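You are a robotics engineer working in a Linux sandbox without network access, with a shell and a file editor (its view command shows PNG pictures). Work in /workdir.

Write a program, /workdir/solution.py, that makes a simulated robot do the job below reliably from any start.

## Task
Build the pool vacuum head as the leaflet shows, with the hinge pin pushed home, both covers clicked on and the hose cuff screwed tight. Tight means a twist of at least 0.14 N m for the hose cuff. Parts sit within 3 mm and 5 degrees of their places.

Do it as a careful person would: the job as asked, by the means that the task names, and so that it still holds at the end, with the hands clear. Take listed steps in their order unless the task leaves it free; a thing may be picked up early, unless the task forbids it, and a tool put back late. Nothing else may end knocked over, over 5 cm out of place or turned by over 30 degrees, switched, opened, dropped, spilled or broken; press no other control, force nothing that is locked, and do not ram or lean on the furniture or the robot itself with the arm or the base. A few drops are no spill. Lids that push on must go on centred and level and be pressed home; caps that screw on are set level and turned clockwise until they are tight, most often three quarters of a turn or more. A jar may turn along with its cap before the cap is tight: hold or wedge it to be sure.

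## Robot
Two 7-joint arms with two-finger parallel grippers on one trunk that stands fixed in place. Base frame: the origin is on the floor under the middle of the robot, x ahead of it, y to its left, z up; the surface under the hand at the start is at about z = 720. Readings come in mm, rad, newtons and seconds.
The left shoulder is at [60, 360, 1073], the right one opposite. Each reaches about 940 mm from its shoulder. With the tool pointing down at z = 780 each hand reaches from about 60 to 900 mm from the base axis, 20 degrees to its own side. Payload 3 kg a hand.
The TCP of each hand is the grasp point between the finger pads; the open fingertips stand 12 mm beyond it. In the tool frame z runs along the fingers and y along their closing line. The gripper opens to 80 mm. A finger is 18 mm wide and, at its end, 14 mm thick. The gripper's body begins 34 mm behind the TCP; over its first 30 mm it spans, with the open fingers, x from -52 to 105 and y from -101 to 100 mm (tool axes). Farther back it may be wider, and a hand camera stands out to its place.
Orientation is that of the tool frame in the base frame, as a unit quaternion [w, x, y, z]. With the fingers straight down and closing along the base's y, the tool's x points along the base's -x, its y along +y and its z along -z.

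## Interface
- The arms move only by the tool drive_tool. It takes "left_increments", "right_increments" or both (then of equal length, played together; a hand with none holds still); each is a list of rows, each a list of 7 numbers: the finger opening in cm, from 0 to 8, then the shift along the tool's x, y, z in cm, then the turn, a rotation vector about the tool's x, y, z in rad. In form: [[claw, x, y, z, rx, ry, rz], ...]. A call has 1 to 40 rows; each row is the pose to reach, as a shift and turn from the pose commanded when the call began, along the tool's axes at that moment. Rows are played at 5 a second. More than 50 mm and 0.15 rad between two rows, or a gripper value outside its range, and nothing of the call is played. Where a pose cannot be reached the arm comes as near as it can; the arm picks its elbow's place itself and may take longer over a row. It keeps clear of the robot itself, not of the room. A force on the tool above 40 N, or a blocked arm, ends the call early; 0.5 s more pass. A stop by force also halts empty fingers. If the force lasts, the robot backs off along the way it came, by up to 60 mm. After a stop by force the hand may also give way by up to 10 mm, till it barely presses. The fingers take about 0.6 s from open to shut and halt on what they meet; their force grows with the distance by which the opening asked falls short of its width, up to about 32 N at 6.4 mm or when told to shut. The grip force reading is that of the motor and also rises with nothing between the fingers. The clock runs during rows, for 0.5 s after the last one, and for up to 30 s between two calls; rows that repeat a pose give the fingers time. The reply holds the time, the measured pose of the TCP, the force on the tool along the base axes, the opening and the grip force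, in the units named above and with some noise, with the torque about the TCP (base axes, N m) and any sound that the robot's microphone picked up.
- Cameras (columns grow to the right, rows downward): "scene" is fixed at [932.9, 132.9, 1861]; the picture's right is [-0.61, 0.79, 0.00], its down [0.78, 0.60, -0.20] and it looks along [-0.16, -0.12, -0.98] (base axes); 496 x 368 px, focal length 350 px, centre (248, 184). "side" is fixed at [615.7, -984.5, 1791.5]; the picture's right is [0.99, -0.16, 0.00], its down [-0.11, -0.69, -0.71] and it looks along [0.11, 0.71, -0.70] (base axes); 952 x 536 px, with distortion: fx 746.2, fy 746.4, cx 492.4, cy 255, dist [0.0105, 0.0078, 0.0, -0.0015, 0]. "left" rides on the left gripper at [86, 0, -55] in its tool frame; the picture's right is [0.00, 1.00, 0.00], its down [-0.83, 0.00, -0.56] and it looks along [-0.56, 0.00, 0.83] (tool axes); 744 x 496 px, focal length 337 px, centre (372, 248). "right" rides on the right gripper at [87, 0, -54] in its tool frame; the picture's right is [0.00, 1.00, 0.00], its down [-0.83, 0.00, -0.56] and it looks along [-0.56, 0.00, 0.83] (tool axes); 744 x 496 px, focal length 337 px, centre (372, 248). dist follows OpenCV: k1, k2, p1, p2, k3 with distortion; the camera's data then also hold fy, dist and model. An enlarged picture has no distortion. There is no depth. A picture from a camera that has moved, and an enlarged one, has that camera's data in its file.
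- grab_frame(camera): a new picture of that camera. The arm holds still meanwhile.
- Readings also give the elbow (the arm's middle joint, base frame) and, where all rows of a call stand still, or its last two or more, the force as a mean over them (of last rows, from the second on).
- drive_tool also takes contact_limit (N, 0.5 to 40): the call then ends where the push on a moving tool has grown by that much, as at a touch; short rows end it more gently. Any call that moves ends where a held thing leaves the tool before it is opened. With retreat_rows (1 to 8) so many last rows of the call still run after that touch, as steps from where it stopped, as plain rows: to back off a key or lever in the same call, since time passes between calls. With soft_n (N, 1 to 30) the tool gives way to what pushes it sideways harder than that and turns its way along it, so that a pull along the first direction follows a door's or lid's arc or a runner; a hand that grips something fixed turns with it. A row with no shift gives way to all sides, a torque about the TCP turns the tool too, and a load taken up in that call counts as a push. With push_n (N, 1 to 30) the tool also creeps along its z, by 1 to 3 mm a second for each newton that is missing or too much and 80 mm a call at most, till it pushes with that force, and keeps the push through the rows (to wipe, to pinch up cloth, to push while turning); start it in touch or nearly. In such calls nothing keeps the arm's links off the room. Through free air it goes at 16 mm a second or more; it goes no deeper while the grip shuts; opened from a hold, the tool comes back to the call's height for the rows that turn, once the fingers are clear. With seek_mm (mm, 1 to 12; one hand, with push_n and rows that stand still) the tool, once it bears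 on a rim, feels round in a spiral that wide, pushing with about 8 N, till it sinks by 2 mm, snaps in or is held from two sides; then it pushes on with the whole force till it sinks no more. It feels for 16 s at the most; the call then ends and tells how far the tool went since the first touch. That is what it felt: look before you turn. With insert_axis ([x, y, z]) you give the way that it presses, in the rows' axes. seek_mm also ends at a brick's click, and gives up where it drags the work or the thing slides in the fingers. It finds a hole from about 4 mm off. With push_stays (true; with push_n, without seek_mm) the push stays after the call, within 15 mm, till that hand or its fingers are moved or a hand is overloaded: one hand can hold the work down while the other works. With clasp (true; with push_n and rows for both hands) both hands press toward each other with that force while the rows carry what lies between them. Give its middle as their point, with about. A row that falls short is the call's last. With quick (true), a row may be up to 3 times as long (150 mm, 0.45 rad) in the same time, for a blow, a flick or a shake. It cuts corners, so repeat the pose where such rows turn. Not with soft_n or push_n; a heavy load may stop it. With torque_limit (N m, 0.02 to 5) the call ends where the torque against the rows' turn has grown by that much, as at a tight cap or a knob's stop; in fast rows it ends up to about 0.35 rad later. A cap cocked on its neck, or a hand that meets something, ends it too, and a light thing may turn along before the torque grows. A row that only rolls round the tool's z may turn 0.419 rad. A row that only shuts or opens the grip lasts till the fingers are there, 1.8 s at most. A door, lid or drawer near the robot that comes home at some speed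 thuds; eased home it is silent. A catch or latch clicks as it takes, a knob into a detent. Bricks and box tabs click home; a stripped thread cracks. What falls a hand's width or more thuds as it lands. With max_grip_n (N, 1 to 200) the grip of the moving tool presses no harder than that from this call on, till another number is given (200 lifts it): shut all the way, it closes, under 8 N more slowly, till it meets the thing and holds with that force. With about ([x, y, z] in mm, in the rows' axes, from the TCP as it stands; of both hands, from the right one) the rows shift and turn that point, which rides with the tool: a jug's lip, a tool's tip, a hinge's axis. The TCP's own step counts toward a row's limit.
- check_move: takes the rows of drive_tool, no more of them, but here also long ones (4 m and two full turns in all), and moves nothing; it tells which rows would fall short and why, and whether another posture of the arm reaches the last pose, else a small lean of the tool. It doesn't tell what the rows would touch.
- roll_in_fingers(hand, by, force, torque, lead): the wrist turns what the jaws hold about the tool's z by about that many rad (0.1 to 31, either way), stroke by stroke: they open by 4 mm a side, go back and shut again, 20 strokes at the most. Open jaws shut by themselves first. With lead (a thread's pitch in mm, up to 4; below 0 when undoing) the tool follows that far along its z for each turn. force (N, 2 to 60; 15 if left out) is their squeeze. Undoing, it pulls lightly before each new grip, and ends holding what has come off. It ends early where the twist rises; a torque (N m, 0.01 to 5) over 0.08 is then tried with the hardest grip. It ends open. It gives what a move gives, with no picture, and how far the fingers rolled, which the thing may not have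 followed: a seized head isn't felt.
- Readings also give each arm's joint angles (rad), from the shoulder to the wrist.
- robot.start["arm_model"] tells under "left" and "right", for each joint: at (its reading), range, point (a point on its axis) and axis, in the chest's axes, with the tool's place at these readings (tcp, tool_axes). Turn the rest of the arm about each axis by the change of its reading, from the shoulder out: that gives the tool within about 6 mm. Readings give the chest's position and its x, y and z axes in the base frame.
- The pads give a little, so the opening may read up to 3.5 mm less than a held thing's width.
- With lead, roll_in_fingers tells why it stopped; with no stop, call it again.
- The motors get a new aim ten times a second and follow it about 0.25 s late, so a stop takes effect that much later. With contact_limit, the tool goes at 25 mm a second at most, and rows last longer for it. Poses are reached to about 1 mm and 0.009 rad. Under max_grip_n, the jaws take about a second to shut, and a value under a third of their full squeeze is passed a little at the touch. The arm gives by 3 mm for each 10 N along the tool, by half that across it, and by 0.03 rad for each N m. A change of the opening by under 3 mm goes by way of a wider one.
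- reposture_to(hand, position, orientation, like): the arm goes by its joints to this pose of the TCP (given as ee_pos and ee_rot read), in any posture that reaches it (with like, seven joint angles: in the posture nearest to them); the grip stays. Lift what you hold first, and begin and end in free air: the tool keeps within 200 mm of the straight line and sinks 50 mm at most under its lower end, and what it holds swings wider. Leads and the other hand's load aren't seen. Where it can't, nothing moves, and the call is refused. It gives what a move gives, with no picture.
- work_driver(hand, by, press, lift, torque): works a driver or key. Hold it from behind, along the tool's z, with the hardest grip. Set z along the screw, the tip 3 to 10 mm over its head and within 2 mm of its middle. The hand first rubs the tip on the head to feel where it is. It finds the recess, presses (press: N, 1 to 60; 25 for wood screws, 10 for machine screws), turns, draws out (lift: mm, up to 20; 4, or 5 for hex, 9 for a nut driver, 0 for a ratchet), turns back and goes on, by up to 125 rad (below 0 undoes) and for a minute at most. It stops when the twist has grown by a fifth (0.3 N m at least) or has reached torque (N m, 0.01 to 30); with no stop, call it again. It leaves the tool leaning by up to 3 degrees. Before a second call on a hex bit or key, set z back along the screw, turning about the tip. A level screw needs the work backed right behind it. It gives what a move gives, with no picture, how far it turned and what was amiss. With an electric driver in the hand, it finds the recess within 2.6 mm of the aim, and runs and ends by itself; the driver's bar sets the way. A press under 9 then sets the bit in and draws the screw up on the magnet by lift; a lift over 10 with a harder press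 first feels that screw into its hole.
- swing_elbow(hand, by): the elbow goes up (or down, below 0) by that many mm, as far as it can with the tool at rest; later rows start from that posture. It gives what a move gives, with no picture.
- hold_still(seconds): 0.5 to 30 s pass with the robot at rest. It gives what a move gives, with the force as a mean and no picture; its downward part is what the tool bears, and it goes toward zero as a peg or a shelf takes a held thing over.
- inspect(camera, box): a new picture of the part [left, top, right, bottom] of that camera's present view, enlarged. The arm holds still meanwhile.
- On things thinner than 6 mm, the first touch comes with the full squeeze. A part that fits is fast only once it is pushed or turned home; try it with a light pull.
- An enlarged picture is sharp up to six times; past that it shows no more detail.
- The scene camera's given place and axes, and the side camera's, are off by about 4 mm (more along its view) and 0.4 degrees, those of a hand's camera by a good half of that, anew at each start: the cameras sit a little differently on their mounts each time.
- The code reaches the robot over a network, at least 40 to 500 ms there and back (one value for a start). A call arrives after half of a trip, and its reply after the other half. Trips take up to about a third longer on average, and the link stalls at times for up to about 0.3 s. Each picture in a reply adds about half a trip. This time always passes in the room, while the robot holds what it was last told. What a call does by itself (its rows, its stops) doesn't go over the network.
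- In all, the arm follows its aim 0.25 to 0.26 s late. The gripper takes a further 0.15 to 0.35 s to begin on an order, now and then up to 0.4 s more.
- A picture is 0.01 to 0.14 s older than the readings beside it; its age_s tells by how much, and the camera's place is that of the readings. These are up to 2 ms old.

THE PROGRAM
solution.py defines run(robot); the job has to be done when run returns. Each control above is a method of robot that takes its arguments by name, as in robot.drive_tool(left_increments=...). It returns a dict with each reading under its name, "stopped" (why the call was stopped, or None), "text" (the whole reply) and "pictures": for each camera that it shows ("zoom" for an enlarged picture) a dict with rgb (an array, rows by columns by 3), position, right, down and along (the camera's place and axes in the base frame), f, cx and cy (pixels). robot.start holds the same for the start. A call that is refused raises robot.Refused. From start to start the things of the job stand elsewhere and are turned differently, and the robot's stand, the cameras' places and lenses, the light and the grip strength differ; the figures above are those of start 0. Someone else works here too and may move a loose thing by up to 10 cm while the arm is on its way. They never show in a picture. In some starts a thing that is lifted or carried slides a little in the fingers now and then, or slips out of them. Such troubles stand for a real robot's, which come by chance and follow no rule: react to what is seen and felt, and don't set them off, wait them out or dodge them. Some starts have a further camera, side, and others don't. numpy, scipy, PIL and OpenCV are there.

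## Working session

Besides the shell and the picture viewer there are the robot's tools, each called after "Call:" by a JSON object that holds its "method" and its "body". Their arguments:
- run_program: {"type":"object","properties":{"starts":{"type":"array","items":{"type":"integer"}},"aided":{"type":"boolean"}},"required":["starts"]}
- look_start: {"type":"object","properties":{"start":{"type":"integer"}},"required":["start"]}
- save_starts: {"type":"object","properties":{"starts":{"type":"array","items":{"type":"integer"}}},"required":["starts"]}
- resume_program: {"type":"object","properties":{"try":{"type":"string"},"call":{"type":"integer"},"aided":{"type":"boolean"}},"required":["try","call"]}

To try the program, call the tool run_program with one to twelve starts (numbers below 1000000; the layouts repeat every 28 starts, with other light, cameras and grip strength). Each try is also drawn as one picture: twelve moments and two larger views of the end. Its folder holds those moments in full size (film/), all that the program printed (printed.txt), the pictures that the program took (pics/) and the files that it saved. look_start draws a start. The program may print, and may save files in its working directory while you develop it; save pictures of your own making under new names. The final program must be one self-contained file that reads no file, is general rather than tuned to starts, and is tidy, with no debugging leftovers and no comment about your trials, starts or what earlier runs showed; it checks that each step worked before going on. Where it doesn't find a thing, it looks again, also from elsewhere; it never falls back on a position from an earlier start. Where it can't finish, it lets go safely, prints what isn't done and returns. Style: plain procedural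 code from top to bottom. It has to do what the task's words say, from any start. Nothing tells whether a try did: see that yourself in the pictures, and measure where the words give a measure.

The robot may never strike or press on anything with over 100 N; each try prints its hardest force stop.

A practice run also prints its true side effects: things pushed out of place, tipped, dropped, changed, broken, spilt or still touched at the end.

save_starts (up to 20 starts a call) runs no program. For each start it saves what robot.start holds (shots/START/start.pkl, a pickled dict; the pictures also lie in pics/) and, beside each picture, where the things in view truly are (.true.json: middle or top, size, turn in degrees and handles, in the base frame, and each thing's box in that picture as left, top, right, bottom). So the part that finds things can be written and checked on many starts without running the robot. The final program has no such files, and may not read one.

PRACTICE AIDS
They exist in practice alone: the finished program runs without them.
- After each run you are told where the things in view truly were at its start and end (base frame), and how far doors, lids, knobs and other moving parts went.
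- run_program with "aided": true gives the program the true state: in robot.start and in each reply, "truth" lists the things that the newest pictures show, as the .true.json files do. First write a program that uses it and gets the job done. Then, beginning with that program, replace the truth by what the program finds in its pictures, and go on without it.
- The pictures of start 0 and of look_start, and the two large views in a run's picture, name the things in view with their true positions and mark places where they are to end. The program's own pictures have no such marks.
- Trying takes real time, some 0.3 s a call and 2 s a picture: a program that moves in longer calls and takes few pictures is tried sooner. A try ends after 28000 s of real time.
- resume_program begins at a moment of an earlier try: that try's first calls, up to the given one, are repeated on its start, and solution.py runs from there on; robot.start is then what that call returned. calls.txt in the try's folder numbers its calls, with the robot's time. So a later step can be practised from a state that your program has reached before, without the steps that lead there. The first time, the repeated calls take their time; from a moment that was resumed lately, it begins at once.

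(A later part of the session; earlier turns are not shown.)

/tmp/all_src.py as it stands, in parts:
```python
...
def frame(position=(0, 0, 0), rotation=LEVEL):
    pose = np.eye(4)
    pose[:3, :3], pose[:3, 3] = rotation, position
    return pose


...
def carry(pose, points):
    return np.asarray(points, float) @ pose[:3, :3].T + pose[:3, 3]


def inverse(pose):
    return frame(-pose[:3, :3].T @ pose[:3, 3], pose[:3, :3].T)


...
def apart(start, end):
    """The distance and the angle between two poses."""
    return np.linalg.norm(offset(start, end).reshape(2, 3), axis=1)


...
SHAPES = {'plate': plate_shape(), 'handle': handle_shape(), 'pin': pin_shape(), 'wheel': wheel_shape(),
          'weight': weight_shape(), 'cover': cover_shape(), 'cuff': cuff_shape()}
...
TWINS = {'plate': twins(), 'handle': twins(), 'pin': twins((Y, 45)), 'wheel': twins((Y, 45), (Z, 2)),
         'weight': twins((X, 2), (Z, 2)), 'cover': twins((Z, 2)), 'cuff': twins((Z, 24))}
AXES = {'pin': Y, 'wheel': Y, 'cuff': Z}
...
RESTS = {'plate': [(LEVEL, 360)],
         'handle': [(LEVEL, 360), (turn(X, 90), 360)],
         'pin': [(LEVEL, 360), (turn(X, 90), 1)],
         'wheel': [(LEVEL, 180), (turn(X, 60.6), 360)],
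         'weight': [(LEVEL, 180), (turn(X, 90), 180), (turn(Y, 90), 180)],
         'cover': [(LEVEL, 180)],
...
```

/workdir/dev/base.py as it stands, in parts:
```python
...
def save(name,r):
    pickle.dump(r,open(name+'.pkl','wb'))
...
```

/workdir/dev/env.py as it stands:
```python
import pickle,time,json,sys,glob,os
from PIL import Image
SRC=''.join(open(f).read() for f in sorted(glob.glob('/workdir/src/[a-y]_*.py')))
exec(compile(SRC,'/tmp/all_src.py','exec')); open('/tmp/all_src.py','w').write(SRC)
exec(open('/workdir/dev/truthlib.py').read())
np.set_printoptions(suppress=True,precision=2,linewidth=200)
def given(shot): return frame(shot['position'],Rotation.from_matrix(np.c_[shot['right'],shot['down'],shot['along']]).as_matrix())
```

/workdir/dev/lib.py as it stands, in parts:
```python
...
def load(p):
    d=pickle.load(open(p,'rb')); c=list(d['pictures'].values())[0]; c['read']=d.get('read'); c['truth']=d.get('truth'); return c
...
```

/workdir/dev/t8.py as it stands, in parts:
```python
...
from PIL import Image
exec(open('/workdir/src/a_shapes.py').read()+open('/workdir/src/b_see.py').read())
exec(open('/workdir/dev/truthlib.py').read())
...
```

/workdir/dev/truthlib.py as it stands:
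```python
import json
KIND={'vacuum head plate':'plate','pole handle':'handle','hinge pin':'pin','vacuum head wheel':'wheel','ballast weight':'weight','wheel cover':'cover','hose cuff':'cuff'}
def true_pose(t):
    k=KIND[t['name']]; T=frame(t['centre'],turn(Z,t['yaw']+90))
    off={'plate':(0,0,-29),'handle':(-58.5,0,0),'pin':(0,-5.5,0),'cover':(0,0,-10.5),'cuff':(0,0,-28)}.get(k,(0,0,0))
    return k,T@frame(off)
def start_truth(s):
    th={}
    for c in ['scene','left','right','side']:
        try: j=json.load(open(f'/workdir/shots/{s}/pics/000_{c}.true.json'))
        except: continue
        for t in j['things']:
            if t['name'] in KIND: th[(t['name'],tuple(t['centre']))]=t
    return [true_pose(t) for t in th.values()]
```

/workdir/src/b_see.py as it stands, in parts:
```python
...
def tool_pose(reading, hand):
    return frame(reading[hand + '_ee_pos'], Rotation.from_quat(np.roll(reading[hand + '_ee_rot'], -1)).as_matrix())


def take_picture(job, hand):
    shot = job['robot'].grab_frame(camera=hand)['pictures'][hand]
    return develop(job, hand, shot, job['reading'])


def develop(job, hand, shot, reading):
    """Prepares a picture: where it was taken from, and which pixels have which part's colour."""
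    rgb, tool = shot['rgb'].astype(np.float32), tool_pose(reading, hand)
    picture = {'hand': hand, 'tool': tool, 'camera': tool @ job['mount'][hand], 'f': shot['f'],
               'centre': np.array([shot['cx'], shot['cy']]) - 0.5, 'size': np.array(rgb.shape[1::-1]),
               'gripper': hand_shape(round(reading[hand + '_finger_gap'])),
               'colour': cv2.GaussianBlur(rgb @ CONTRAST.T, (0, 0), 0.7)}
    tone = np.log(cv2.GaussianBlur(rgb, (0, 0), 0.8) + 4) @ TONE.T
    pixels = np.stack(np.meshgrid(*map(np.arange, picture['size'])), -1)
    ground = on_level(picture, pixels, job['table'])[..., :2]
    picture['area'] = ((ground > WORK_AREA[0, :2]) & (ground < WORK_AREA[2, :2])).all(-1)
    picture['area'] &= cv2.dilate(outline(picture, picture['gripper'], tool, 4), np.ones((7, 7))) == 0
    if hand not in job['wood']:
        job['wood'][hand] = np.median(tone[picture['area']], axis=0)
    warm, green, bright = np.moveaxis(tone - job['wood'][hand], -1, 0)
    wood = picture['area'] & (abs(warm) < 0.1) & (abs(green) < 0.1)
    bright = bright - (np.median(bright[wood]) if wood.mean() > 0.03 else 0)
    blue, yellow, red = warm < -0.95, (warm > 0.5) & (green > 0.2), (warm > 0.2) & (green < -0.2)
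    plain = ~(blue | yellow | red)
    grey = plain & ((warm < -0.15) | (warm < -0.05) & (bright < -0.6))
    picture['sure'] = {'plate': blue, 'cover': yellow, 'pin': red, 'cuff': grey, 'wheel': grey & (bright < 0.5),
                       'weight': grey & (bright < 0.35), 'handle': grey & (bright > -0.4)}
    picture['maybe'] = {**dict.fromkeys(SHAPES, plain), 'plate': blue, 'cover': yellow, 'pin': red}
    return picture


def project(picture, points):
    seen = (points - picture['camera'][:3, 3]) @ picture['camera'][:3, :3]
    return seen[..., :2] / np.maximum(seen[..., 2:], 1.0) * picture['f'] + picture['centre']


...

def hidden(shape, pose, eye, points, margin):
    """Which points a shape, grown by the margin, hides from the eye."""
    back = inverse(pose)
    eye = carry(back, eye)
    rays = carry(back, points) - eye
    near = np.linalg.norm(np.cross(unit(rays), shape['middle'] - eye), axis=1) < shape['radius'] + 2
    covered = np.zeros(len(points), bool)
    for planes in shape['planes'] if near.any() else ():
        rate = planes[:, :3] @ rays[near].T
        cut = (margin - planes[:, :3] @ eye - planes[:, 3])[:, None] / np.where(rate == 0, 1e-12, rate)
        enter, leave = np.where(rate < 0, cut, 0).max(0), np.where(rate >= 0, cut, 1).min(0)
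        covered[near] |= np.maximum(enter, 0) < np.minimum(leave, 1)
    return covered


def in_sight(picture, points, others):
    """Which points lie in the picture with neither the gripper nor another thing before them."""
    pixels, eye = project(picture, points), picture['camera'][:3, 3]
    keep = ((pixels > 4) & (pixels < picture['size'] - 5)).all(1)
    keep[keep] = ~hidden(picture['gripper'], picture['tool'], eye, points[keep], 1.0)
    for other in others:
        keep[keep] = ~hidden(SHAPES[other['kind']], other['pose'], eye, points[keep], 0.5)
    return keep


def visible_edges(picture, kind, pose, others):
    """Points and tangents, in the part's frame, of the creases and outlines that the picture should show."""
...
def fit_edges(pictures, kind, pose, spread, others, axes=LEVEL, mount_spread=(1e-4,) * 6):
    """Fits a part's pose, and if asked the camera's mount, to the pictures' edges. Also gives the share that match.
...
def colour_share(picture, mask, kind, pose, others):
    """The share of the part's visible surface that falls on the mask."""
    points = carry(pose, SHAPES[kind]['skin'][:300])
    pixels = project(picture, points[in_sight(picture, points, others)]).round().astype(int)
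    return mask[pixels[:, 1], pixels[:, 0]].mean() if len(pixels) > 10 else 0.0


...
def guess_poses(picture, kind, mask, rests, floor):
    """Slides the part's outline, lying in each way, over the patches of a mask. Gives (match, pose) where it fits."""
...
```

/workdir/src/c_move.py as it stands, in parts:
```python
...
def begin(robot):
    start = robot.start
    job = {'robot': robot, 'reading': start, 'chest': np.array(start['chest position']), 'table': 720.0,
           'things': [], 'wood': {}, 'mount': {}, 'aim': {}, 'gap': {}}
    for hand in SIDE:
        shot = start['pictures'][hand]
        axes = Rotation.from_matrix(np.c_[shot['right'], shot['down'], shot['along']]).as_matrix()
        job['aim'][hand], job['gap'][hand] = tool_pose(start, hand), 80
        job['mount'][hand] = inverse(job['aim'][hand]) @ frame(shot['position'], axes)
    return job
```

```bash
cd /workdir && python - <<'EOF'
import re
p='src/b_see.py'; s=open(p).read()
s=s.replace('''def take_picture(job, hand):
    shot = job['robot'].grab_frame(camera=hand)['pictures'][hand]
    return develop(job, hand, shot, job['reading'])


def develop(job, hand, shot, reading):
    """Prepares a picture: where it was taken from, and which pixels have which part's colour."""
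    rgb, tool = shot['rgb'].astype(np.float32), tool_pose(reading, hand)
''','''def listed_camera(shot):
    return frame(shot['position'], Rotation.from_matrix(np.c_[shot['right'], shot['down'], shot['along']]).as_matrix())


def take_picture(job, hand):
    """A new picture: where it was taken from, and which pixels have which part's colour."""
    shot = job['robot'].grab_frame(camera=hand)['pictures'][hand]
    rgb, tool = shot['rgb'].astype(np.float32), listed_camera(shot) @ inverse(job['listed mount'][hand])
''').replace("round(reading[hand + '_finger_gap'])","round(job['reading'][hand + '_finger_gap'])")
open(p,'w').write(s)
p='src/c_move.py'; s=open(p).read()
s=s.replace('''        shot = start['pictures'][hand]
        axes = Rotation.from_matrix(np.c_[shot['right'], shot['down'], shot['along']]).as_matrix()
''','').replace("job['mount'][hand] = inverse(job['aim'][hand]) @ frame(shot['position'], axes)\n    return job","job['mount'][hand] = inverse(job['aim'][hand]) @ listed_camera(start['pictures'][hand])\n    job['listed mount'] = dict(job['mount'])\n    return job")
open(p,'w').write(s)
EOF
cat >> dev/env.py <<'EOF'
class Fake:
    def __init__(s,start): s.start=start
    def grab_frame(s,camera): return {'pictures':{camera:s.shot}}
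def replay(job,hand,shot,read):
    job['robot'].shot=shot; job['reading']=read; p=take_picture(job,hand); p['rgb']=shot['rgb']; return p
def draw(pic,things,scale=2,colors=None):
    im=cv2.resize(np.ascontiguousarray(pic['rgb']),None,fx=scale,fy=scale,interpolation=cv2.INTER_CUBIC)
    for i,t in enumerate(things):
        pts,_=visible_edges(pic,t['kind'],t['pose'],[o for o in things if o is not t and not o.get('ghost')])
        c=t.get('c',(0,255,0))
        for u,v in ((project(pic,carry(t['pose'],pts))+0.5)*scale-0.5): cv2.circle(im,(int(u*8+.5),int(v*8+.5)),6,c,-1,cv2.LINE_AA,3)
        if 'label' in t and len(pts):
            u,v=project(pic,carry(t['pose'],SHAPES[t['kind']]['middle']))*scale; cv2.putText(im,t['label'],(int(u),int(v)),0,.45,(255,255,0),1,cv2.LINE_AA)
    return im
def err(kind,pose,truths):
    best=None
    m=SHAPES[kind]['middle']
    for k,T in truths:
        if k!=kind: continue
        d=carry(pose,m)-carry(T,m)
        if kind in AXES: a=np.degrees(np.arccos(min(1,abs((pose[:3,:3]@AXES[kind])@(T[:3,:3]@AXES[kind])))))
        else: a=min(apart(pose@t,T)[1] for t in TWINS[kind])
        if best is None or np.linalg.norm(d)<np.linalg.norm(best[0]): best=(d,a)
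    return best
EOF
cat > /tmp/t.py <<'EOF'
exec(open('/workdir/dev/env.py').read())
for s in (0,1):
    d=pickle.load(open(f'runs/015_start{s}/survey.pkl','rb'))
    job=begin(Fake(d['start'])); tr=start_truth(s); ims=[]
    for hand,shot,read,truth in d['shots']:
        t0=time.time(); pic=replay(job,hand,shot,read); print('dev',time.time()-t0)
        ims.append(pic['rgb'])
        for kind in SHAPES:
            t0=time.time()
            gs=guess_poses(pic,kind,pic['sure'][kind]&pic['area'],RESTS[kind][:1],720+6*(kind=='wheel'))
            t1=time.time()
            for m,p in gs:
                q,share=fit_edges([pic],kind,p,(4,4,1,.3,.3,6),[])
                e0,e1=err(kind,p,tr),err(kind,q,tr)
                print(s,hand,kind,'%.2f'%m,'share %.2f col %.2f'%(share,colour_share(pic,pic['sure'][kind],kind,q,[])),e0[0],'%.0f'%e0[1],'->',e1[0],'%.1f'%e1[1])
            print('  time %.2f %.2f'%(t1-t0,time.time()-t1))
    Image.fromarray(np.hstack(ims)).save(f'm{s}.png')
EOF
python /tmp/t.py
```

```text
dev 0.3258392810821533
0 left plate 0.79 share 0.00 col 0.00 [ 1.22 -4.4   0.  ] 175 -> [ 1.22 -4.4   0.  ] 175.0
0 left plate 0.79 share 0.00 col 0.00 [-0.06 -3.99  0.  ] 5 -> [-0.06 -3.99  0.  ] 5.0
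0 left plate 0.50 share 0.00 col 0.00 [ 7.67 -5.39  0.  ] 45 -> [ 7.67 -5.39  0.  ] 45.0
  time 1.71 0.11
0 left handle 0.60 share 0.00 col 0.00 [253.21 249.73   0.5 ] 90 -> [253.21 249.73   0.5 ] 90.0
0 left handle 0.60 share 0.00 col 0.00 [262.32 202.86   0.5 ] 90 -> [262.32 202.86   0.5 ] 90.0
0 left handle 0.58 share 0.00 col 0.00 [260.03 203.41   0.5 ] 90 -> [260.03 203.41   0.5 ] 90.0
0 left handle 0.57 share 0.00 col 0.00 [250.97 253.13   0.5 ] 90 -> [250.97 253.13   0.5 ] 90.0
0 left handle 0.51 share 0.00 col 0.00 [239.92 293.35   0.5 ] 80 -> [239.92 293.35   0.5 ] 80.0
0 left handle 0.51 share 0.00 col 0.00 [269.28 161.76   0.5 ] 90 -> [269.28 161.76   0.5 ] 90.0
  time 0.72 0.08
  time 0.00 0.00
0 left wheel 0.66 share 0.00 col 0.00 [-220.    537.39   -0.  ] 7 -> [-220.    537.39   -0.  ] 7.0
0 left wheel 0.60 share 0.00 col 0.00 [-208.39  540.63   -0.  ] 7 -> [-208.39  540.63   -0.  ] 7.0
0 left wheel 0.47 share 0.00 col 0.00 [-220.    533.02   -0.  ] 23 -> [-220.    533.02   -0.  ] 23.0
0 left wheel 0.67 share 0.00 col 0.00 [-198.03  471.78   -0.  ] 17 -> [-198.03  471.78   -0.  ] 17.0
0 left wheel 0.57 share 0.00 col 0.00 [-185.42  476.45   -0.  ] 17 -> [-185.42  476.45   -0.  ] 17.0
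0 left wheel 0.50 share 0.00 col 0.00 [-197.11  656.13   -0.  ] 53 -> [-197.11  656.13   -0.  ] 53.0
0 left wheel 0.48 share 0.00 col 0.00 [-197.99  655.84   -0.  ] 13 -> [-197.99  655.84   -0.  ] 13.0
0 left wheel 0.46 share 0.00 col 0.00 [-186.3   654.19   -0.  ] 33 -> [-186.3   654.19   -0.  ] 33.0
0 left wheel 0.57 share 0.00 col 0.00 [-168.3  582.3   -0. ] 13 -> [-168.3  582.3   -0. ] 13.0
0 left wheel 0.56 share 0.00 col 0.00 [-168.3  582.3   -0. ] 23 -> [-168.3  582.3   -0. ] 23.0
0 left wheel 0.51 share 0.00 col 0.00 [-155.29  584.8    -0.  ] 13 -> [-155.29  584.8    -0.  ] 13.0
0 left wheel 0.48 share 0.00 col 0.00 [-155.29  581.85   -0.  ] 23 -> [-155.29  581.85   -0.  ] 23.0
0 left wheel 0.56 share 0.00 col 0.00 [-6.36 21.9  -0.  ] 53 -> [-6.36 21.9  -0.  ] 53.0
0 left wheel 0.51 share 0.00 col 0.00 [-4.75 22.15 -0.  ] 77 -> [-4.75 22.15 -0.  ] 77.0
0 left wheel 0.50 share 0.00 col 0.00 [-3.13 11.25 -0.  ] 67 -> [-3.13 11.25 -0.  ] 67.0
0 left wheel 0.48 share 0.00 col 0.00 [-4.75 12.26 -0.  ] 13 -> [-4.75 12.26 -0.  ] 13.0
0 left wheel 0.48 share 0.00 col 0.00 [-4.75 20.92 -0.  ] 13 -> [-4.75 20.92 -0.  ] 13.0
0 left wheel 0.48 share 0.00 col 0.00 [ 5.08  6.16 -0.  ] 63 -> [ 5.08  6.16 -0.  ] 63.0
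0 left wheel 0.62 share 0.00 col 0.00 [108.6  353.76  -0.  ] 57 -> [108.6  353.76  -0.  ] 57.0
0 left wheel 0.61 share 0.00 col 0.00 [108.6  356.61  -0.  ] 3 -> [108.6  356.61  -0.  ] 3.0
0 left wheel 0.54 share 0.00 col 0.00 [106.46 361.16  -0.  ] 23 -> [106.46 361.16  -0.  ] 23.0
  time 1.33 0.42
0 left weight 0.92 share 0.00 col 0.00 [ 1.82  0.16 -0.2 ] 1 -> [ 1.82  0.16 -0.2 ] 1.0
0 left weight 0.57 share 0.00 col 0.00 [17.18  5.97 -0.2 ] 1 -> [17.18  5.97 -0.2 ] 1.0
0 left weight 0.50 share 0.00 col 0.00 [-13.57  -5.45  -0.2 ] 1 -> [-13.57  -5.45  -0.2 ] 1.0
0 left weight 0.91 share 0.00 col 0.00 [ 1.68 -0.26 -0.2 ] 2 -> [ 1.68 -0.26 -0.2 ] 2.0
0 left weight 0.51 share 0.00 col 0.00 [18.33  8.85 -0.2 ] 2 -> [18.33  8.85 -0.2 ] 2.0
0 left weight 0.48 share 0.00 col 0.00 [-14.97  -9.82  -0.2 ] 2 -> [-14.97  -9.82  -0.2 ] 2.0
0 left weight 0.86 share 0.00 col 0.00 [ 1.72 -1.73 -0.2 ] 2 -> [ 1.72 -1.73 -0.2 ] 2.0
0 left weight 0.52 share 0.00 col 0.00 [ 2.67 -0.44 -0.2 ] 28 -> [ 2.67 -0.44 -0.2 ] 28.0
0 left weight 0.52 share 0.00 col 0.00 [16.35 -6.96 -0.2 ] 2 -> [16.35 -6.96 -0.2 ] 2.0
0 left weight 0.51 share 0.00 col 0.00 [-11.3    8.33  -0.2 ] 2 -> [-11.3    8.33  -0.2 ] 2.0
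0 left weight 0.48 share 0.00 col 0.00 [  20.33 -127.33   -0.2 ] 18 -> [  20.33 -127.33   -0.2 ] 18.0
0 left weight 0.86 share 0.00 col 0.00 [ 1.89 -0.5  -0.2 ] 2 -> [ 1.89 -0.5  -0.2 ] 2.0
0 left weight 0.81 share 0.00 col 0.00 [ 1.89 -0.5  -0.2 ] 8 -> [ 1.89 -0.5  -0.2 ] 8.0
0 left weight 0.51 share 0.00 col 0.00 [-15.66   0.17  -0.2 ] 2 -> [-15.66   0.17  -0.2 ] 2.0
0 left weight 0.51 share 0.00 col 0.00 [-15.66   1.18  -0.2 ] 8 -> [-15.66   1.18  -0.2 ] 8.0
0 left weight 0.50 share 0.00 col 0.00 [19.38  0.71 -0.2 ] 2 -> [19.38  0.71 -0.2 ] 2.0
0 left weight 0.48 share 0.00 col 0.00 [19.38 -2.48 -0.2 ] 8 -> [19.38 -2.48 -0.2 ] 8.0
0 left weight 0.55 share 0.00 col 0.00 [ 103.4  -409.88   -0.2 ] 2 -> [ 103.4  -409.88   -0.2 ] 2.0
0 left weight 0.48 share 0.00 col 0.00 [ 103.4  -408.73   -0.2 ] 38 -> [ 103.4  -408.73   -0.2 ] 38.0
0 left weight 0.64 share 0.00 col 0.00 [ 204.25 -484.09   -0.2 ] 68 -> [ 204.25 -484.09   -0.2 ] 68.0
0 left weight 0.52 share 0.00 col 0.00 [ 204.25 -482.78   -0.2 ] 28 -> [ 204.25 -482.78   -0.2 ] 28.0
  time 1.26 0.32
0 left cover 0.85 share 0.00 col 0.00 [ 1.29 -0.91  0.5 ] 0 -> [ 1.29 -0.91  0.5 ] 0.0
0 left cover 0.65 share 0.00 col 0.00 [ 1.29 -4.69  0.5 ] 10 -> [ 1.29 -4.69  0.5 ] 10.0
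0 left cover 0.80 share 0.00 col 0.00 [1.01 0.75 0.5 ] 3 -> [1.01 0.75 0.5 ] 3.0
0 left cover 0.72 share 0.00 col 0.00 [ 1.02 -3.37  0.5 ] 7 -> [ 1.02 -3.37  0.5 ] 7.0
  time 0.57 0.06
0 left cuff 0.53 share 0.00 col 0.00 [-83.08 610.89   0.  ] 0 -> [-83.08 610.89   0.  ] 0.0
0 left cuff 0.53 share 0.00 col 0.00 [-61.59 544.7    0.  ] 0 -> [-61.59 544.7    0.  ] 0.0
  time 0.18 0.02
dev 0.07268881797790527
0 right plate 0.75 share 0.00 col 0.00 [-0.44  1.67  0.  ] 175 -> [-0.44  1.67  0.  ] 175.0
0 right plate 0.75 share 0.00 col 0.00 [-1.71  1.05  0.  ] 5 -> [-1.71  1.05  0.  ] 5.0
0 right plate 0.61 share 0.00 col 0.00 [ 18.29 -69.93   0.  ] 175 -> [ 18.29 -69.93   0.  ] 175.0
0 right plate 0.60 share 0.00 col 0.00 [ 18.29 -71.04   0.  ] 5 -> [ 18.29 -71.04   0.  ] 5.0
0 right plate 0.49 share 0.00 col 0.00 [ 8.66 -0.56 -0.  ] 125 -> [ 8.66 -0.56 -0.  ] 125.0
0 right plate 0.48 share 0.00 col 0.00 [ 6.03  1.49 -0.  ] 55 -> [ 6.03  1.49 -0.  ] 55.0
  time 1.29 0.33
0 right handle 0.96 share 0.00 col 0.00 [-1.37  2.42  0.5 ] 0 -> [-1.37  2.42  0.5 ] 0.0
0 right handle 0.87 share 0.00 col 0.00 [2.11 2.97 0.5 ] 180 -> [2.11 2.97 0.5 ] 180.0
0 right handle 0.61 share 0.00 col 0.00 [48.26 10.33  0.5 ] 180 -> [48.26 10.33  0.5 ] 180.0
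0 right handle 0.56 share 0.00 col 0.00 [44.28  9.69  0.5 ] 0 -> [44.28  9.69  0.5 ] 0.0
0 right handle 0.56 share 0.00 col 0.00 [-42.32  -5.11   0.5 ] 0 -> [-42.32  -5.11   0.5 ] 0.0
0 right handle 0.46 share 0.00 col 0.00 [-39.27  -4.63   0.5 ] 180 -> [-39.27  -4.63   0.5 ] 180.0
0 right handle 0.62 share 0.00 col 0.00 [263.56 202.89   0.5 ] 80 -> [263.56 202.89   0.5 ] 80.0
0 right handle 0.62 share 0.00 col 0.00 [263.57 199.88   0.5 ] 90 -> [263.57 199.88   0.5 ] 90.0
0 right handle 0.60 share 0.00 col 0.00 [258.47 321.2    0.5 ] 110 -> [258.47 321.2    0.5 ] 110.0
0 right handle 0.58 share 0.00 col 0.00 [258.49 316.7    0.5 ] 70 -> [258.49 316.7    0.5 ] 70.0
0 right handle 0.57 share 0.00 col 0.00 [270.69 165.76   0.5 ] 90 -> [270.69 165.76   0.5 ] 90.0
0 right handle 0.57 share 0.00 col 0.00 [256.57 231.98   0.5 ] 90 -> [256.57 231.98   0.5 ] 90.0
  time 1.52 0.16
0 right pin 0.87 share 0.00 col 0.00 [-1.78  1.86  0.3 ] 3 -> [-1.78  1.86  0.3 ] 3.0
0 right pin 0.56 share 0.00 col 0.00 [ -7.9  -30.39   0.3 ] 3 -> [ -7.9  -30.39   0.3 ] 3.0
  time 0.23 0.02
0 right wheel 0.54 share 0.00 col 0.00 [-159.34  -10.65   -0.  ] 67 -> [-159.34  -10.65   -0.  ] 67.0
0 right wheel 0.88 share 0.00 col 0.00 [-3.63  1.95 -0.  ] 3 -> [-3.63  1.95 -0.  ] 3.0
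0 right wheel 0.72 share 0.00 col 0.00 [-3.63  0.72 -0.  ] 23 -> [-3.63  0.72 -0.  ] 23.0
0 right wheel 0.62 share 0.00 col 0.00 [-3.63  0.72 -0.  ] 57 -> [-3.63  0.72 -0.  ] 57.0
0 right wheel 0.91 share 0.00 col 0.00 [-1.48  1.71 -0.  ] 3 -> [-1.48  1.71 -0.  ] 3.0
0 right wheel 0.70 share 0.00 col 0.00 [-1.48  1.71 -0.  ] 43 -> [-1.48  1.71 -0.  ] 43.0
0 right wheel 0.66 share 0.00 col 0.00 [-3.17  1.72 -0.  ] 57 -> [-3.17  1.72 -0.  ] 57.0
0 right wheel 0.91 share 0.00 col 0.00 [-1.96  1.81 -0.  ] 3 -> [-1.96  1.81 -0.  ] 3.0
0 right wheel 0.72 share 0.00 col 0.00 [-3.7   1.96 -0.  ] 53 -> [-3.7   1.96 -0.  ] 53.0
0 right wheel 0.69 share 0.00 col 0.00 [-1.96  1.81 -0.  ] 57 -> [-1.96  1.81 -0.  ] 57.0
0 right wheel 0.90 share 0.00 col 0.00 [-1.77  2.32 -0.  ] 3 -> [-1.77  2.32 -0.  ] 3.0
0 right wheel 0.76 share 0.00 col 0.00 [-3.57  1.31 -0.  ] 63 -> [-3.57  1.31 -0.  ] 63.0
0 right wheel 0.74 share 0.00 col 0.00 [-3.58  2.61 -0.  ] 57 -> [-3.58  2.61 -0.  ] 57.0
0 right wheel 0.46 share 0.00 col 0.00 [111.2  394.29  -0.  ] 3 -> [111.2  394.29  -0.  ] 3.0
  time 0.94 0.21
0 right weight 0.55 share 0.00 col 0.00 [  44.28 -544.84   -0.2 ] 72 -> [  44.28 -544.84   -0.2 ] 72.0
0 right weight 0.72 share 0.00 col 0.00 [ 207.34 -468.72   -0.2 ] 18 -> [ 207.34 -468.72   -0.2 ] 18.0
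0 right weight 0.48 share 0.00 col 0.00 [ 207.35 -472.68   -0.2 ] 38 -> [ 207.35 -472.68   -0.2 ] 38.0
0 right weight 0.66 share 0.00 col 0.00 [ 221.79 -530.93   -0.2 ] 18 -> [ 221.79 -530.93   -0.2 ] 18.0
0 right weight 0.55 share 0.00 col 0.00 [ 220.01 -536.28   -0.2 ] 38 -> [ 220.01 -536.28   -0.2 ] 38.0
0 right weight 0.58 share 0.00 col 0.00 [ 229.33 -592.04   -0.2 ] 28 -> [ 229.33 -592.04   -0.2 ] 28.0
0 right weight 0.53 share 0.00 col 0.00 [ 231.19 -597.64   -0.2 ] 38 -> [ 231.19 -597.64   -0.2 ] 38.0
0 right weight 0.58 share 0.00 col 0.00 [ 248.38 -650.55   -0.2 ] 38 -> [ 248.38 -650.55   -0.2 ] 38.0
0 right weight 0.56 share 0.00 col 0.00 [ 246.46 -651.64   -0.2 ] 28 -> [ 246.46 -651.64   -0.2 ] 28.0
  time 0.76 0.14
  time 0.02 0.00
0 right cuff 0.47 share 0.00 col 0.00 [ 30.77 125.34   0.  ] 0 -> [ 30.77 125.34   0.  ] 0.0
0 right cuff 0.93 share 0.00 col 0.00 [-2.45  1.94  0.  ] 0 -> [-2.45  1.94  0.  ] 0.0
0 right cuff 0.47 share 0.00 col 0.00 [155.99 -95.86   0.  ] 0 -> [155.99 -95.86   0.  ] 0.0
0 right cuff 0.47 share 0.00 col 0.00 [ 184.99 -105.67    0.  ] 0 -> [ 184.99 -105.67    0.  ] 0.0
0 right cuff 0.54 share 0.00 col 0.00 [236.78 454.45   0.  ] 0 -> [236.78 454.45   0.  ] 0.0
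  time 0.12 0.07
dev 0.12944889068603516
1 left plate 0.82 share 0.00 col 0.00 [-1.04 -4.57  0.  ] 3 -> [-1.04 -4.57  0.  ] 3.0
1 left plate 0.82 share 0.00 col 0.00 [ 0.23 -4.98  0.  ] 177 -> [ 0.23 -4.98  0.  ] 177.0
1 left plate 0.45 share 0.00 col 0.00 [ 5.37 -4.43  0.  ] 53 -> [ 5.37 -4.43  0.  ] 53.0
  time 1.49 0.16
  time 0.67 0.00
  time 0.00 0.00
1 left wheel 0.51 share 0.00 col 0.00 [-284.27  612.15   -0.  ] 3 -> [-284.27  612.15   -0.  ] 3.0
1 left wheel 0.49 share 0.00 col 0.00 [-273.67  611.29   -0.  ] 3 -> [-273.67  611.29   -0.  ] 3.0
1 left wheel 0.46 share 0.00 col 0.00 [-284.27  613.88   -0.  ] 17 -> [-284.27  613.88   -0.  ] 17.0
1 left wheel 0.45 share 0.00 col 0.00 [-273.67  608.64   -0.  ] 17 -> [-273.67  608.64   -0.  ] 17.0
1 left wheel 0.50 share 0.00 col 0.00 [-228.24  369.01   -0.  ] 27 -> [-228.24  369.01   -0.  ] 27.0
1 left wheel 0.46 share 0.00 col 0.00 [-228.24  365.16   -0.  ] 7 -> [-228.24  365.16   -0.  ] 7.0
1 left wheel 0.69 share 0.00 col 0.00 [-228.38  478.46   -0.  ] 17 -> [-228.38  478.46   -0.  ] 17.0
1 left wheel 0.61 share 0.00 col 0.00 [-214.32  478.39   -0.  ] 17 -> [-214.32  478.39   -0.  ] 17.0
1 left wheel 0.58 share 0.00 col 0.00 [-217.39  477.43   -0.  ] 7 -> [-217.39  477.43   -0.  ] 7.0
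1 left wheel 0.54 share 0.00 col 0.00 [-231.3   477.52   -0.  ] 7 -> [-231.3   477.52   -0.  ] 7.0
1 left wheel 0.66 share 0.00 col 0.00 [-229.43  534.99   -0.  ] 47 -> [-229.43  534.99   -0.  ] 47.0
1 left wheel 0.57 share 0.00 col 0.00 [-216.45  542.08   -0.  ] 47 -> [-216.45  542.08   -0.  ] 47.0
1 left wheel 0.80 share 0.00 col 0.00 [ 3.31 -6.33 -0.  ] 3 -> [ 3.31 -6.33 -0.  ] 3.0
1 left wheel 0.74 share 0.00 col 0.00 [ 3.31 -4.98 -0.  ] 17 -> [ 3.31 -4.98 -0.  ] 17.0
1 left wheel 0.73 share 0.00 col 0.00 [ 3.31 -6.33 -0.  ] 67 -> [ 3.31 -6.33 -0.  ] 67.0
1 left wheel 0.65 share 0.00 col 0.00 [ 3.29  3.11 -0.  ] 7 -> [ 3.29  3.11 -0.  ] 7.0
1 left wheel 0.65 share 0.00 col 0.00 [ 5.23 -2.09 -0.  ] 53 -> [ 5.23 -2.09 -0.  ] 53.0
1 left wheel 0.63 share 0.00 col 0.00 [ 3.29  3.11 -0.  ] 67 -> [ 3.29  3.11 -0.  ] 67.0
  time 1.25 0.22
1 left weight 0.81 share 0.00 col 0.00 [ 0.29  0.96 -0.2 ] 3 -> [ 0.29  0.96 -0.2 ] 3.0
1 left weight 0.53 share 0.00 col 0.00 [ 1.15  3.04 -0.2 ] 23 -> [ 1.15  3.04 -0.2 ] 23.0
1 left weight 0.52 share 0.00 col 0.00 [14.5  -5.06 -0.2 ] 7 -> [14.5  -5.06 -0.2 ] 7.0
1 left weight 0.49 share 0.00 col 0.00 [-14.05   6.47  -0.2 ] 3 -> [-14.05   6.47  -0.2 ] 3.0
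1 left weight 0.54 share 0.00 col 0.00 [ -10.4  -118.42   -0.2 ] 10 -> [ -10.4  -118.42   -0.2 ] 10.0
1 left weight 0.48 share 0.00 col 0.00 [   0.07 -122.57   -0.2 ] 10 -> [   0.07 -122.57   -0.2 ] 10.0
1 left weight 0.93 share 0.00 col 0.00 [-0.08 -0.8  -0.2 ] 0 -> [-0.08 -0.8  -0.2 ] 0.0
1 left weight 0.68 share 0.00 col 0.00 [-0.08 -1.83 -0.2 ] 10 -> [-0.08 -1.83 -0.2 ] 10.0
1 left weight 0.54 share 0.00 col 0.00 [18.56 -0.89 -0.2 ] 0 -> [18.56 -0.89 -0.2 ] 0.0
1 left weight 0.50 share 0.00 col 0.00 [-18.66  -0.71  -0.2 ] 0 -> [-18.66  -0.71  -0.2 ] 0.0
1 left weight 0.92 share 0.00 col 0.00 [-0.33 -0.19 -0.2 ] 2 -> [-0.33 -0.19 -0.2 ] 2.0
1 left weight 0.50 share 0.00 col 0.00 [18.09 11.11 -0.2 ] 2 -> [18.09 11.11 -0.2 ] 2.0
1 left weight 0.45 share 0.00 col 0.00 [-18.71 -10.93  -0.2 ] 2 -> [-18.71 -10.93  -0.2 ] 2.0
1 left weight 0.68 share 0.00 col 0.00 [-0.27  2.25 -0.2 ] 4 -> [-0.27  2.25 -0.2 ] 4.0
1 left weight 0.68 share 0.00 col 0.00 [ 0.9   2.68 -0.2 ] 6 -> [ 0.9   2.68 -0.2 ] 6.0
1 left weight 0.48 share 0.00 col 0.00 [ 97.38 -94.45  -0.2 ] 0 -> [ 97.38 -94.45  -0.2 ] 0.0
1 left weight 0.68 share 0.00 col 0.00 [ 240.06 -510.74   -0.2 ] 30 -> [ 240.06 -510.74   -0.2 ] 30.0
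1 left weight 0.53 share 0.00 col 0.00 [ 240.03 -499.26   -0.2 ] 30 -> [ 240.03 -499.26   -0.2 ] 30.0
1 left weight 0.50 share 0.00 col 0.00 [ 225.92 -503.69   -0.2 ] 80 -> [ 225.92 -503.69   -0.2 ] 80.0
  time 1.08 0.26
1 left cover 0.90 share 0.00 col 0.00 [3.58 0.99 0.5 ] 0 -> [3.58 0.99 0.5 ] 0.0
1 left cover 0.66 share 0.00 col 0.00 [ 1.92 -2.94  0.5 ] 10 -> [ 1.92 -2.94  0.5 ] 10.0
1 left cover 0.82 share 0.00 col 0.00 [3.31 0.95 0.5 ] 4 -> [3.31 0.95 0.5 ] 4.0
1 left cover 0.46 share 0.00 col 0.00 [ 5.36 28.85  0.5 ] 26 -> [ 5.36 28.85  0.5 ] 26.0
  time 0.44 0.06
1 left cuff 0.50 share 0.00 col 0.00 [-68.44 547.47   0.  ] 0 -> [-68.44 547.47   0.  ] 0.0
1 left cuff 0.47 share 0.00 col 0.00 [-73.45 608.92   0.  ] 0 -> [-73.45 608.92   0.  ] 0.0
1 left cuff 0.49 share 0.00 col 0.00 [148.76  76.1    0.  ] 0 -> [148.76  76.1    0.  ] 0.0
1 left cuff 0.49 share 0.00 col 0.00 [170.08  45.61   0.  ] 0 -> [170.08  45.61   0.  ] 0.0
  time 0.30 0.06
dev 0.09035110473632812
1 right plate 0.76 share 0.00 col 0.00 [2.48 6.88 0.  ] 3 -> [2.48 6.88 0.  ] 3.0
1 right plate 0.75 share 0.00 col 0.00 [3.78 6.44 0.  ] 177 -> [3.78 6.44 0.  ] 177.0
1 right plate 0.64 share 0.00 col 0.00 [ 21.29 -64.28   0.  ] 177 -> [ 21.29 -64.28   0.  ] 177.0
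1 right plate 0.63 share 0.00 col 0.00 [ 19.93 -63.69   0.  ] 3 -> [ 19.93 -63.69   0.  ] 3.0
1 right plate 0.50 share 0.00 col 0.00 [10.33  3.12  0.  ] 53 -> [10.33  3.12  0.  ] 53.0
1 right plate 0.49 share 0.00 col 0.00 [10.34  0.92  0.  ] 127 -> [10.34  0.92  0.  ] 127.0
  time 1.14 0.18
1 right handle 0.84 share 0.00 col 0.00 [-0.89  2.7   0.5 ] 3 -> [-0.89  2.7   0.5 ] 3.0
1 right handle 0.79 share 0.00 col 0.00 [1.14 2.91 0.5 ] 177 -> [1.14 2.91 0.5 ] 177.0
1 right handle 0.66 share 0.00 col 0.00 [44.87  9.56  0.5 ] 177 -> [44.87  9.56  0.5 ] 177.0
1 right handle 0.56 share 0.00 col 0.00 [42.53  8.25  0.5 ] 3 -> [42.53  8.25  0.5 ] 3.0
1 right handle 0.54 share 0.00 col 0.00 [-39.7   -3.16   0.5 ] 3 -> [-39.7   -3.16   0.5 ] 3.0
1 right handle 0.55 share 0.00 col 0.00 [315.1  424.97   0.5 ] 83 -> [315.1  424.97   0.5 ] 83.0
1 right handle 0.54 share 0.00 col 0.00 [317.45 430.79   0.5 ] 97 -> [317.45 430.79   0.5 ] 97.0
1 right handle 0.46 share 0.00 col 0.00 [312.62 452.51   0.5 ] 83 -> [312.62 452.51   0.5 ] 83.0
1 right handle 0.46 share 0.00 col 0.00 [314.96 458.39   0.5 ] 97 -> [314.96 458.39   0.5 ] 97.0
1 right handle 0.45 share 0.00 col 0.00 [312.86 393.41   0.5 ] 83 -> [312.86 393.41   0.5 ] 83.0
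  time 1.12 0.14
1 right pin 0.87 share 0.00 col 0.00 [-2.2   0.19  0.3 ] 3 -> [-2.2   0.19  0.3 ] 3.0
1 right pin 0.58 share 0.00 col 0.00 [  8.66 -32.78   0.3 ] 3 -> [  8.66 -32.78   0.3 ] 3.0
  time 0.21 0.02
1 right wheel 0.60 share 0.00 col 0.00 [-131.05   46.73   -0.  ] 73 -> [-131.05   46.73   -0.  ] 73.0
1 right wheel 0.52 share 0.00 col 0.00 [-129.86   50.93   -0.  ] 47 -> [-129.86   50.93   -0.  ] 47.0
1 right wheel 0.49 share 0.00 col 0.00 [-132.23   42.55   -0.  ] 23 -> [-132.23   42.55   -0.  ] 23.0
1 right wheel 0.48 share 0.00 col 0.00 [-104.92   45.77   -0.  ] 33 -> [-104.92   45.77   -0.  ] 33.0
1 right wheel 0.47 share 0.00 col 0.00 [-104.9    40.26   -0.  ] 87 -> [-104.9    40.26   -0.  ] 87.0
1 right wheel 0.89 share 0.00 col 0.00 [ 3.53 -1.48 -0.  ] 3 -> [ 3.53 -1.48 -0.  ] 3.0
1 right wheel 0.78 share 0.00 col 0.00 [ 3.53 -1.48 -0.  ] 17 -> [ 3.53 -1.48 -0.  ] 17.0
1 right wheel 0.68 share 0.00 col 0.00 [ 1.85 -1.19 -0.  ] 53 -> [ 1.85 -1.19 -0.  ] 53.0
1 right wheel 0.63 share 0.00 col 0.00 [ 1.85 -1.19 -0.  ] 67 -> [ 1.85 -1.19 -0.  ] 67.0
1 right wheel 0.91 share 0.00 col 0.00 [ 5.55  0.59 -0.  ] 3 -> [ 5.55  0.59 -0.  ] 3.0
1 right wheel 0.71 share 0.00 col 0.00 [ 5.55  0.59 -0.  ] 17 -> [ 5.55  0.59 -0.  ] 17.0
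1 right wheel 0.66 share 0.00 col 0.00 [ 3.79  0.75 -0.  ] 53 -> [ 3.79  0.75 -0.  ] 53.0
1 right wheel 0.62 share 0.00 col 0.00 [ 5.55  0.59 -0.  ] 67 -> [ 5.55  0.59 -0.  ] 67.0
1 right wheel 0.85 share 0.00 col 0.00 [ 5.22  2.46 -0.  ] 3 -> [ 5.22  2.46 -0.  ] 3.0
1 right wheel 0.71 share 0.00 col 0.00 [ 5.21  3.78 -0.  ] 47 -> [ 5.21  3.78 -0.  ] 47.0
1 right wheel 0.66 share 0.00 col 0.00 [ 3.37  1.17 -0.  ] 53 -> [ 3.37  1.17 -0.  ] 53.0
1 right wheel 0.61 share 0.00 col 0.00 [ 2.11  4.36 -0.  ] 7 -> [ 2.11  4.36 -0.  ] 7.0
1 right wheel 0.59 share 0.00 col 0.00 [-7.4   2.46 -0.  ] 47 -> [-7.4   2.46 -0.  ] 47.0
1 right wheel 0.51 share 0.00 col 0.00 [-9.28  3.67 -0.  ] 43 -> [-9.28  3.67 -0.  ] 43.0
  time 0.84 0.25
1 right weight 0.54 share 0.00 col 0.00 [  53.04 -554.44   -0.2 ] 70 -> [  53.04 -554.44   -0.2 ] 70.0
1 right weight 0.50 share 0.00 col 0.00 [  54.25 -539.91   -0.2 ] 50 -> [  54.25 -539.91   -0.2 ] 50.0
1 right weight 0.46 share 0.00 col 0.00 [  77.77 -545.15   -0.2 ] 40 -> [  77.77 -545.15   -0.2 ] 40.0
1 right weight 0.69 share 0.00 col 0.00 [ 184.03 -659.53   -0.2 ] 20 -> [ 184.03 -659.53   -0.2 ] 20.0
1 right weight 0.51 share 0.00 col 0.00 [ 187.65 -664.17   -0.2 ] 0 -> [ 187.65 -664.17   -0.2 ] 0.0
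1 right weight 0.73 share 0.00 col 0.00 [ 202.14 -596.95   -0.2 ] 20 -> [ 202.14 -596.95   -0.2 ] 20.0
1 right weight 0.56 share 0.00 col 0.00 [ 204.01 -593.01   -0.2 ] 0 -> [ 204.01 -593.01   -0.2 ] 0.0
1 right weight 0.67 share 0.00 col 0.00 [ 223.07 -534.32   -0.2 ] 10 -> [ 223.07 -534.32   -0.2 ] 10.0
1 right weight 0.63 share 0.00 col 0.00 [ 225.04 -531.53   -0.2 ] 0 -> [ 225.04 -531.53   -0.2 ] 0.0
1 right weight 0.48 share 0.00 col 0.00 [ 238.89 -464.51   -0.2 ] 20 -> [ 238.89 -464.51   -0.2 ] 20.0
1 right weight 0.47 share 0.00 col 0.00 [ 238.94 -477.37   -0.2 ] 20 -> [ 238.94 -477.37   -0.2 ] 20.0
  time 0.97 0.12
  time 0.01 0.00
1 right cuff 0.50 share 0.00 col 0.00 [-38.45  88.1    0.  ] 0 -> [-38.45  88.1    0.  ] 0.0
1 right cuff 0.46 share 0.00 col 0.00 [-121.55   81.43    0.  ] 0 -> [-121.55   81.43    0.  ] 0.0
1 right cuff 0.93 share 0.00 col 0.00 [1.88 1.06 0.  ] 0 -> [1.88 1.06 0.  ] 0.0
  time 0.12 0.04
```

View /workdir/m1.png

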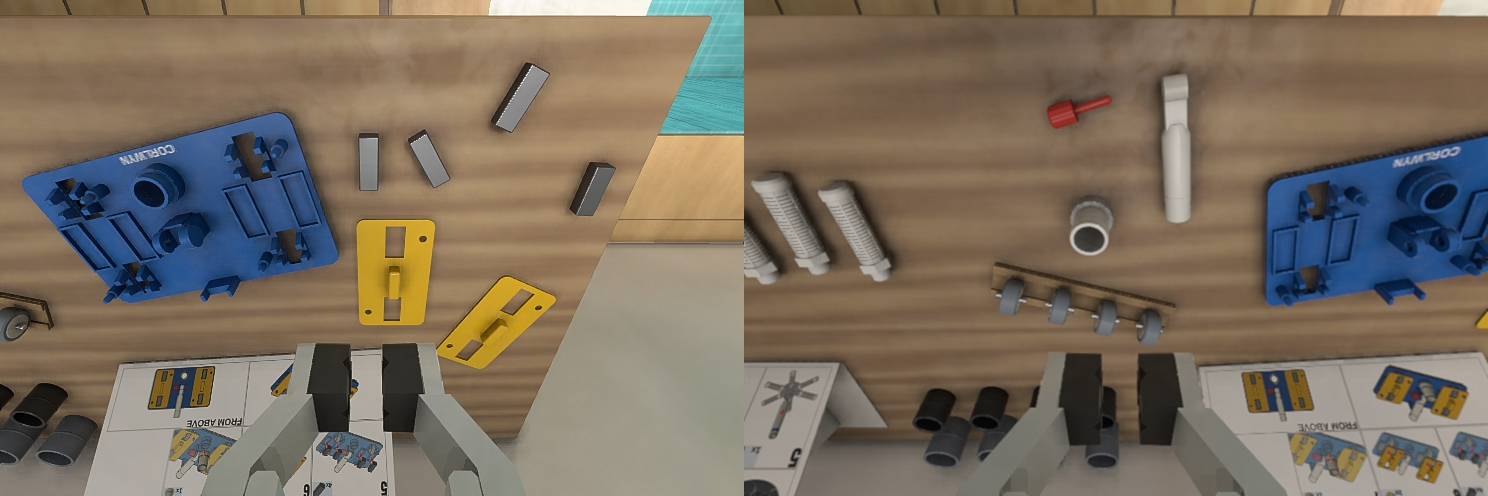

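```bash
cd /workdir && python - <<'EOF'
p='src/b_see.py'; s=open(p).read()
s=s.replace("def hidden(shape, pose, eye, points, margin):","def hidden(shape, pose, eye, points, margin, pieces=None):")
s=s.replace("for planes in shape['planes'] if near.any() else ():","for planes in shape['planes'][:pieces] if near.any() else ():")
s=s.replace("eye, points[keep], 1.0)","eye, points[keep], 1.0, 4)")
open(p,'w').write(s)
EOF
cat > /tmp/t.py <<'EOF'
exec(open('/workdir/dev/env.py').read())
for s in (0,1):
    d=pickle.load(open(f'runs/015_start{s}/survey.pkl','rb'))
    job=begin(Fake(d['start'])); tr=start_truth(s); ims=[]
    for hand,shot,read,truth in d['shots']:
        pic=replay(job,hand,shot,read); th=[]
        for kind in SHAPES:
            t0=time.time()
            gs=guess_poses(pic,kind,pic['sure'][kind]&pic['area'],RESTS[kind][:1],720+6*(kind=='wheel'))
            t1=time.time(); good=[];bad=[]
            for m,p in gs:
                q,share=fit_edges([pic],kind,p,(4,4,1,.3,.3,6),[])
                e1=err(kind,q,tr)
                ok=np.linalg.norm(e1[0])<9 and e1[1]<10
                (good if ok else bad).append((round(m,2),round(share,2),round(colour_share(pic,pic['sure'][kind],kind,q,[]),2)))
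                if ok: th.append({'kind':kind,'pose':q,'ghost':1})
            if gs: print(s,hand,kind,'%.1fs'%(time.time()-t0),'good',' '.join('%.2f/%.2f/%.2f'%g for g in good),'| bad',' '.join('%.2f/%.2f/%.2f'%g for g in sorted(bad,key=lambda g:-g[0]-g[1])[:3]))
        ims.append(draw(pic,th,2)[:800])
    Image.fromarray(np.vstack(ims)).save(f'm{s}.png')
EOF
python /tmp/t.py
```

```text
0 left plate 2.8s good 0.79/0.80/0.98 | bad 0.79/0.72/0.94 0.50/0.14/0.73
0 left handle 1.2s good  | bad 0.60/0.44/0.88 0.60/0.41/0.87 0.58/0.43/0.89
0 left wheel 2.5s good  | bad 0.66/0.48/0.78 0.48/0.62/0.74 0.50/0.54/0.76
0 left weight 2.1s good 0.92/0.89/0.95 0.91/0.55/0.94 0.86/0.67/0.83 0.86/0.87/0.89 0.81/0.90/0.88 | bad 0.50/0.59/0.68 0.64/0.42/0.68 0.57/0.46/0.72
0 left cover 0.8s good 0.85/0.83/0.97 0.65/0.83/0.96 0.80/0.81/0.97 0.72/0.80/0.97 | bad 
0 left cuff 0.3s good  | bad 0.53/0.30/0.48 0.53/0.24/0.53
0 right plate 3.4s good 0.75/0.78/0.98 | bad 0.75/0.69/0.97 0.60/0.25/0.75 0.61/0.20/0.77
0 right handle 2.4s good 0.96/0.77/0.98 | bad 0.87/0.38/0.88 0.61/0.45/0.74 0.62/0.40/0.91
0 right pin 0.3s good 0.87/0.74/0.95 | bad 0.56/0.40/0.66
0 right wheel 1.8s good 0.88/0.80/0.91 0.72/0.64/0.93 0.91/0.84/0.95 0.91/0.77/0.93 0.90/0.79/0.93 | bad 0.72/0.43/0.82 0.74/0.40/0.78 0.70/0.42/0.73
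0 right weight 1.2s good  | bad 0.72/0.84/0.94 0.66/0.67/0.93 0.58/0.59/0.92
0 right cuff 0.5s good 0.93/0.82/0.96 | bad 0.54/0.27/0.98 0.47/0.33/0.51 0.47/0.28/0.44
1 left plate 2.6s good 0.82/0.82/0.99 | bad 0.82/0.74/0.96 0.45/0.16/0.67
1 left wheel 2.1s good 0.80/0.84/0.92 0.65/0.76/0.90 | bad 0.74/0.73/0.89 0.73/0.62/0.93 0.69/0.55/0.81
1 left weight 1.7s good 0.81/0.92/0.84 0.53/0.74/0.85 0.93/0.80/0.91 0.68/0.77/0.90 0.92/0.80/0.89 0.68/0.95/0.74 0.68/0.97/0.71 | bad 0.53/0.72/0.82 0.68/0.48/0.89 0.50/0.65/0.81
1 left cover 0.9s good 0.90/0.84/0.99 0.66/0.84/0.99 0.82/0.65/0.99 | bad 0.46/0.20/0.77
1 left cuff 0.5s good  | bad 0.49/0.54/0.74 0.49/0.49/0.59 0.50/0.23/0.41
1 right plate 3.3s good 0.76/0.61/0.99 | bad 0.75/0.54/0.97 0.64/0.22/0.78 0.63/0.21/0.76
1 right handle 2.0s good 0.84/0.73/1.00 | bad 0.79/0.37/0.93 0.66/0.43/0.75 0.55/0.35/0.94
1 right pin 0.3s good 0.87/0.77/0.98 | bad 0.58/0.42/0.69
1 right wheel 2.1s good 0.89/0.74/0.98 0.78/0.72/0.95 0.91/0.71/0.96 0.71/0.67/0.97 0.85/0.71/0.88 0.61/0.60/0.90 | bad 0.71/0.38/0.82 0.68/0.39/0.72 0.60/0.44/0.80
1 right weight 1.5s good  | bad 0.73/0.72/0.94 0.69/0.69/0.95 0.67/0.68/0.94
1 right cuff 0.3s good 0.93/0.76/0.99 | bad 0.50/0.24/0.65 0.46/0.23/0.55
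```

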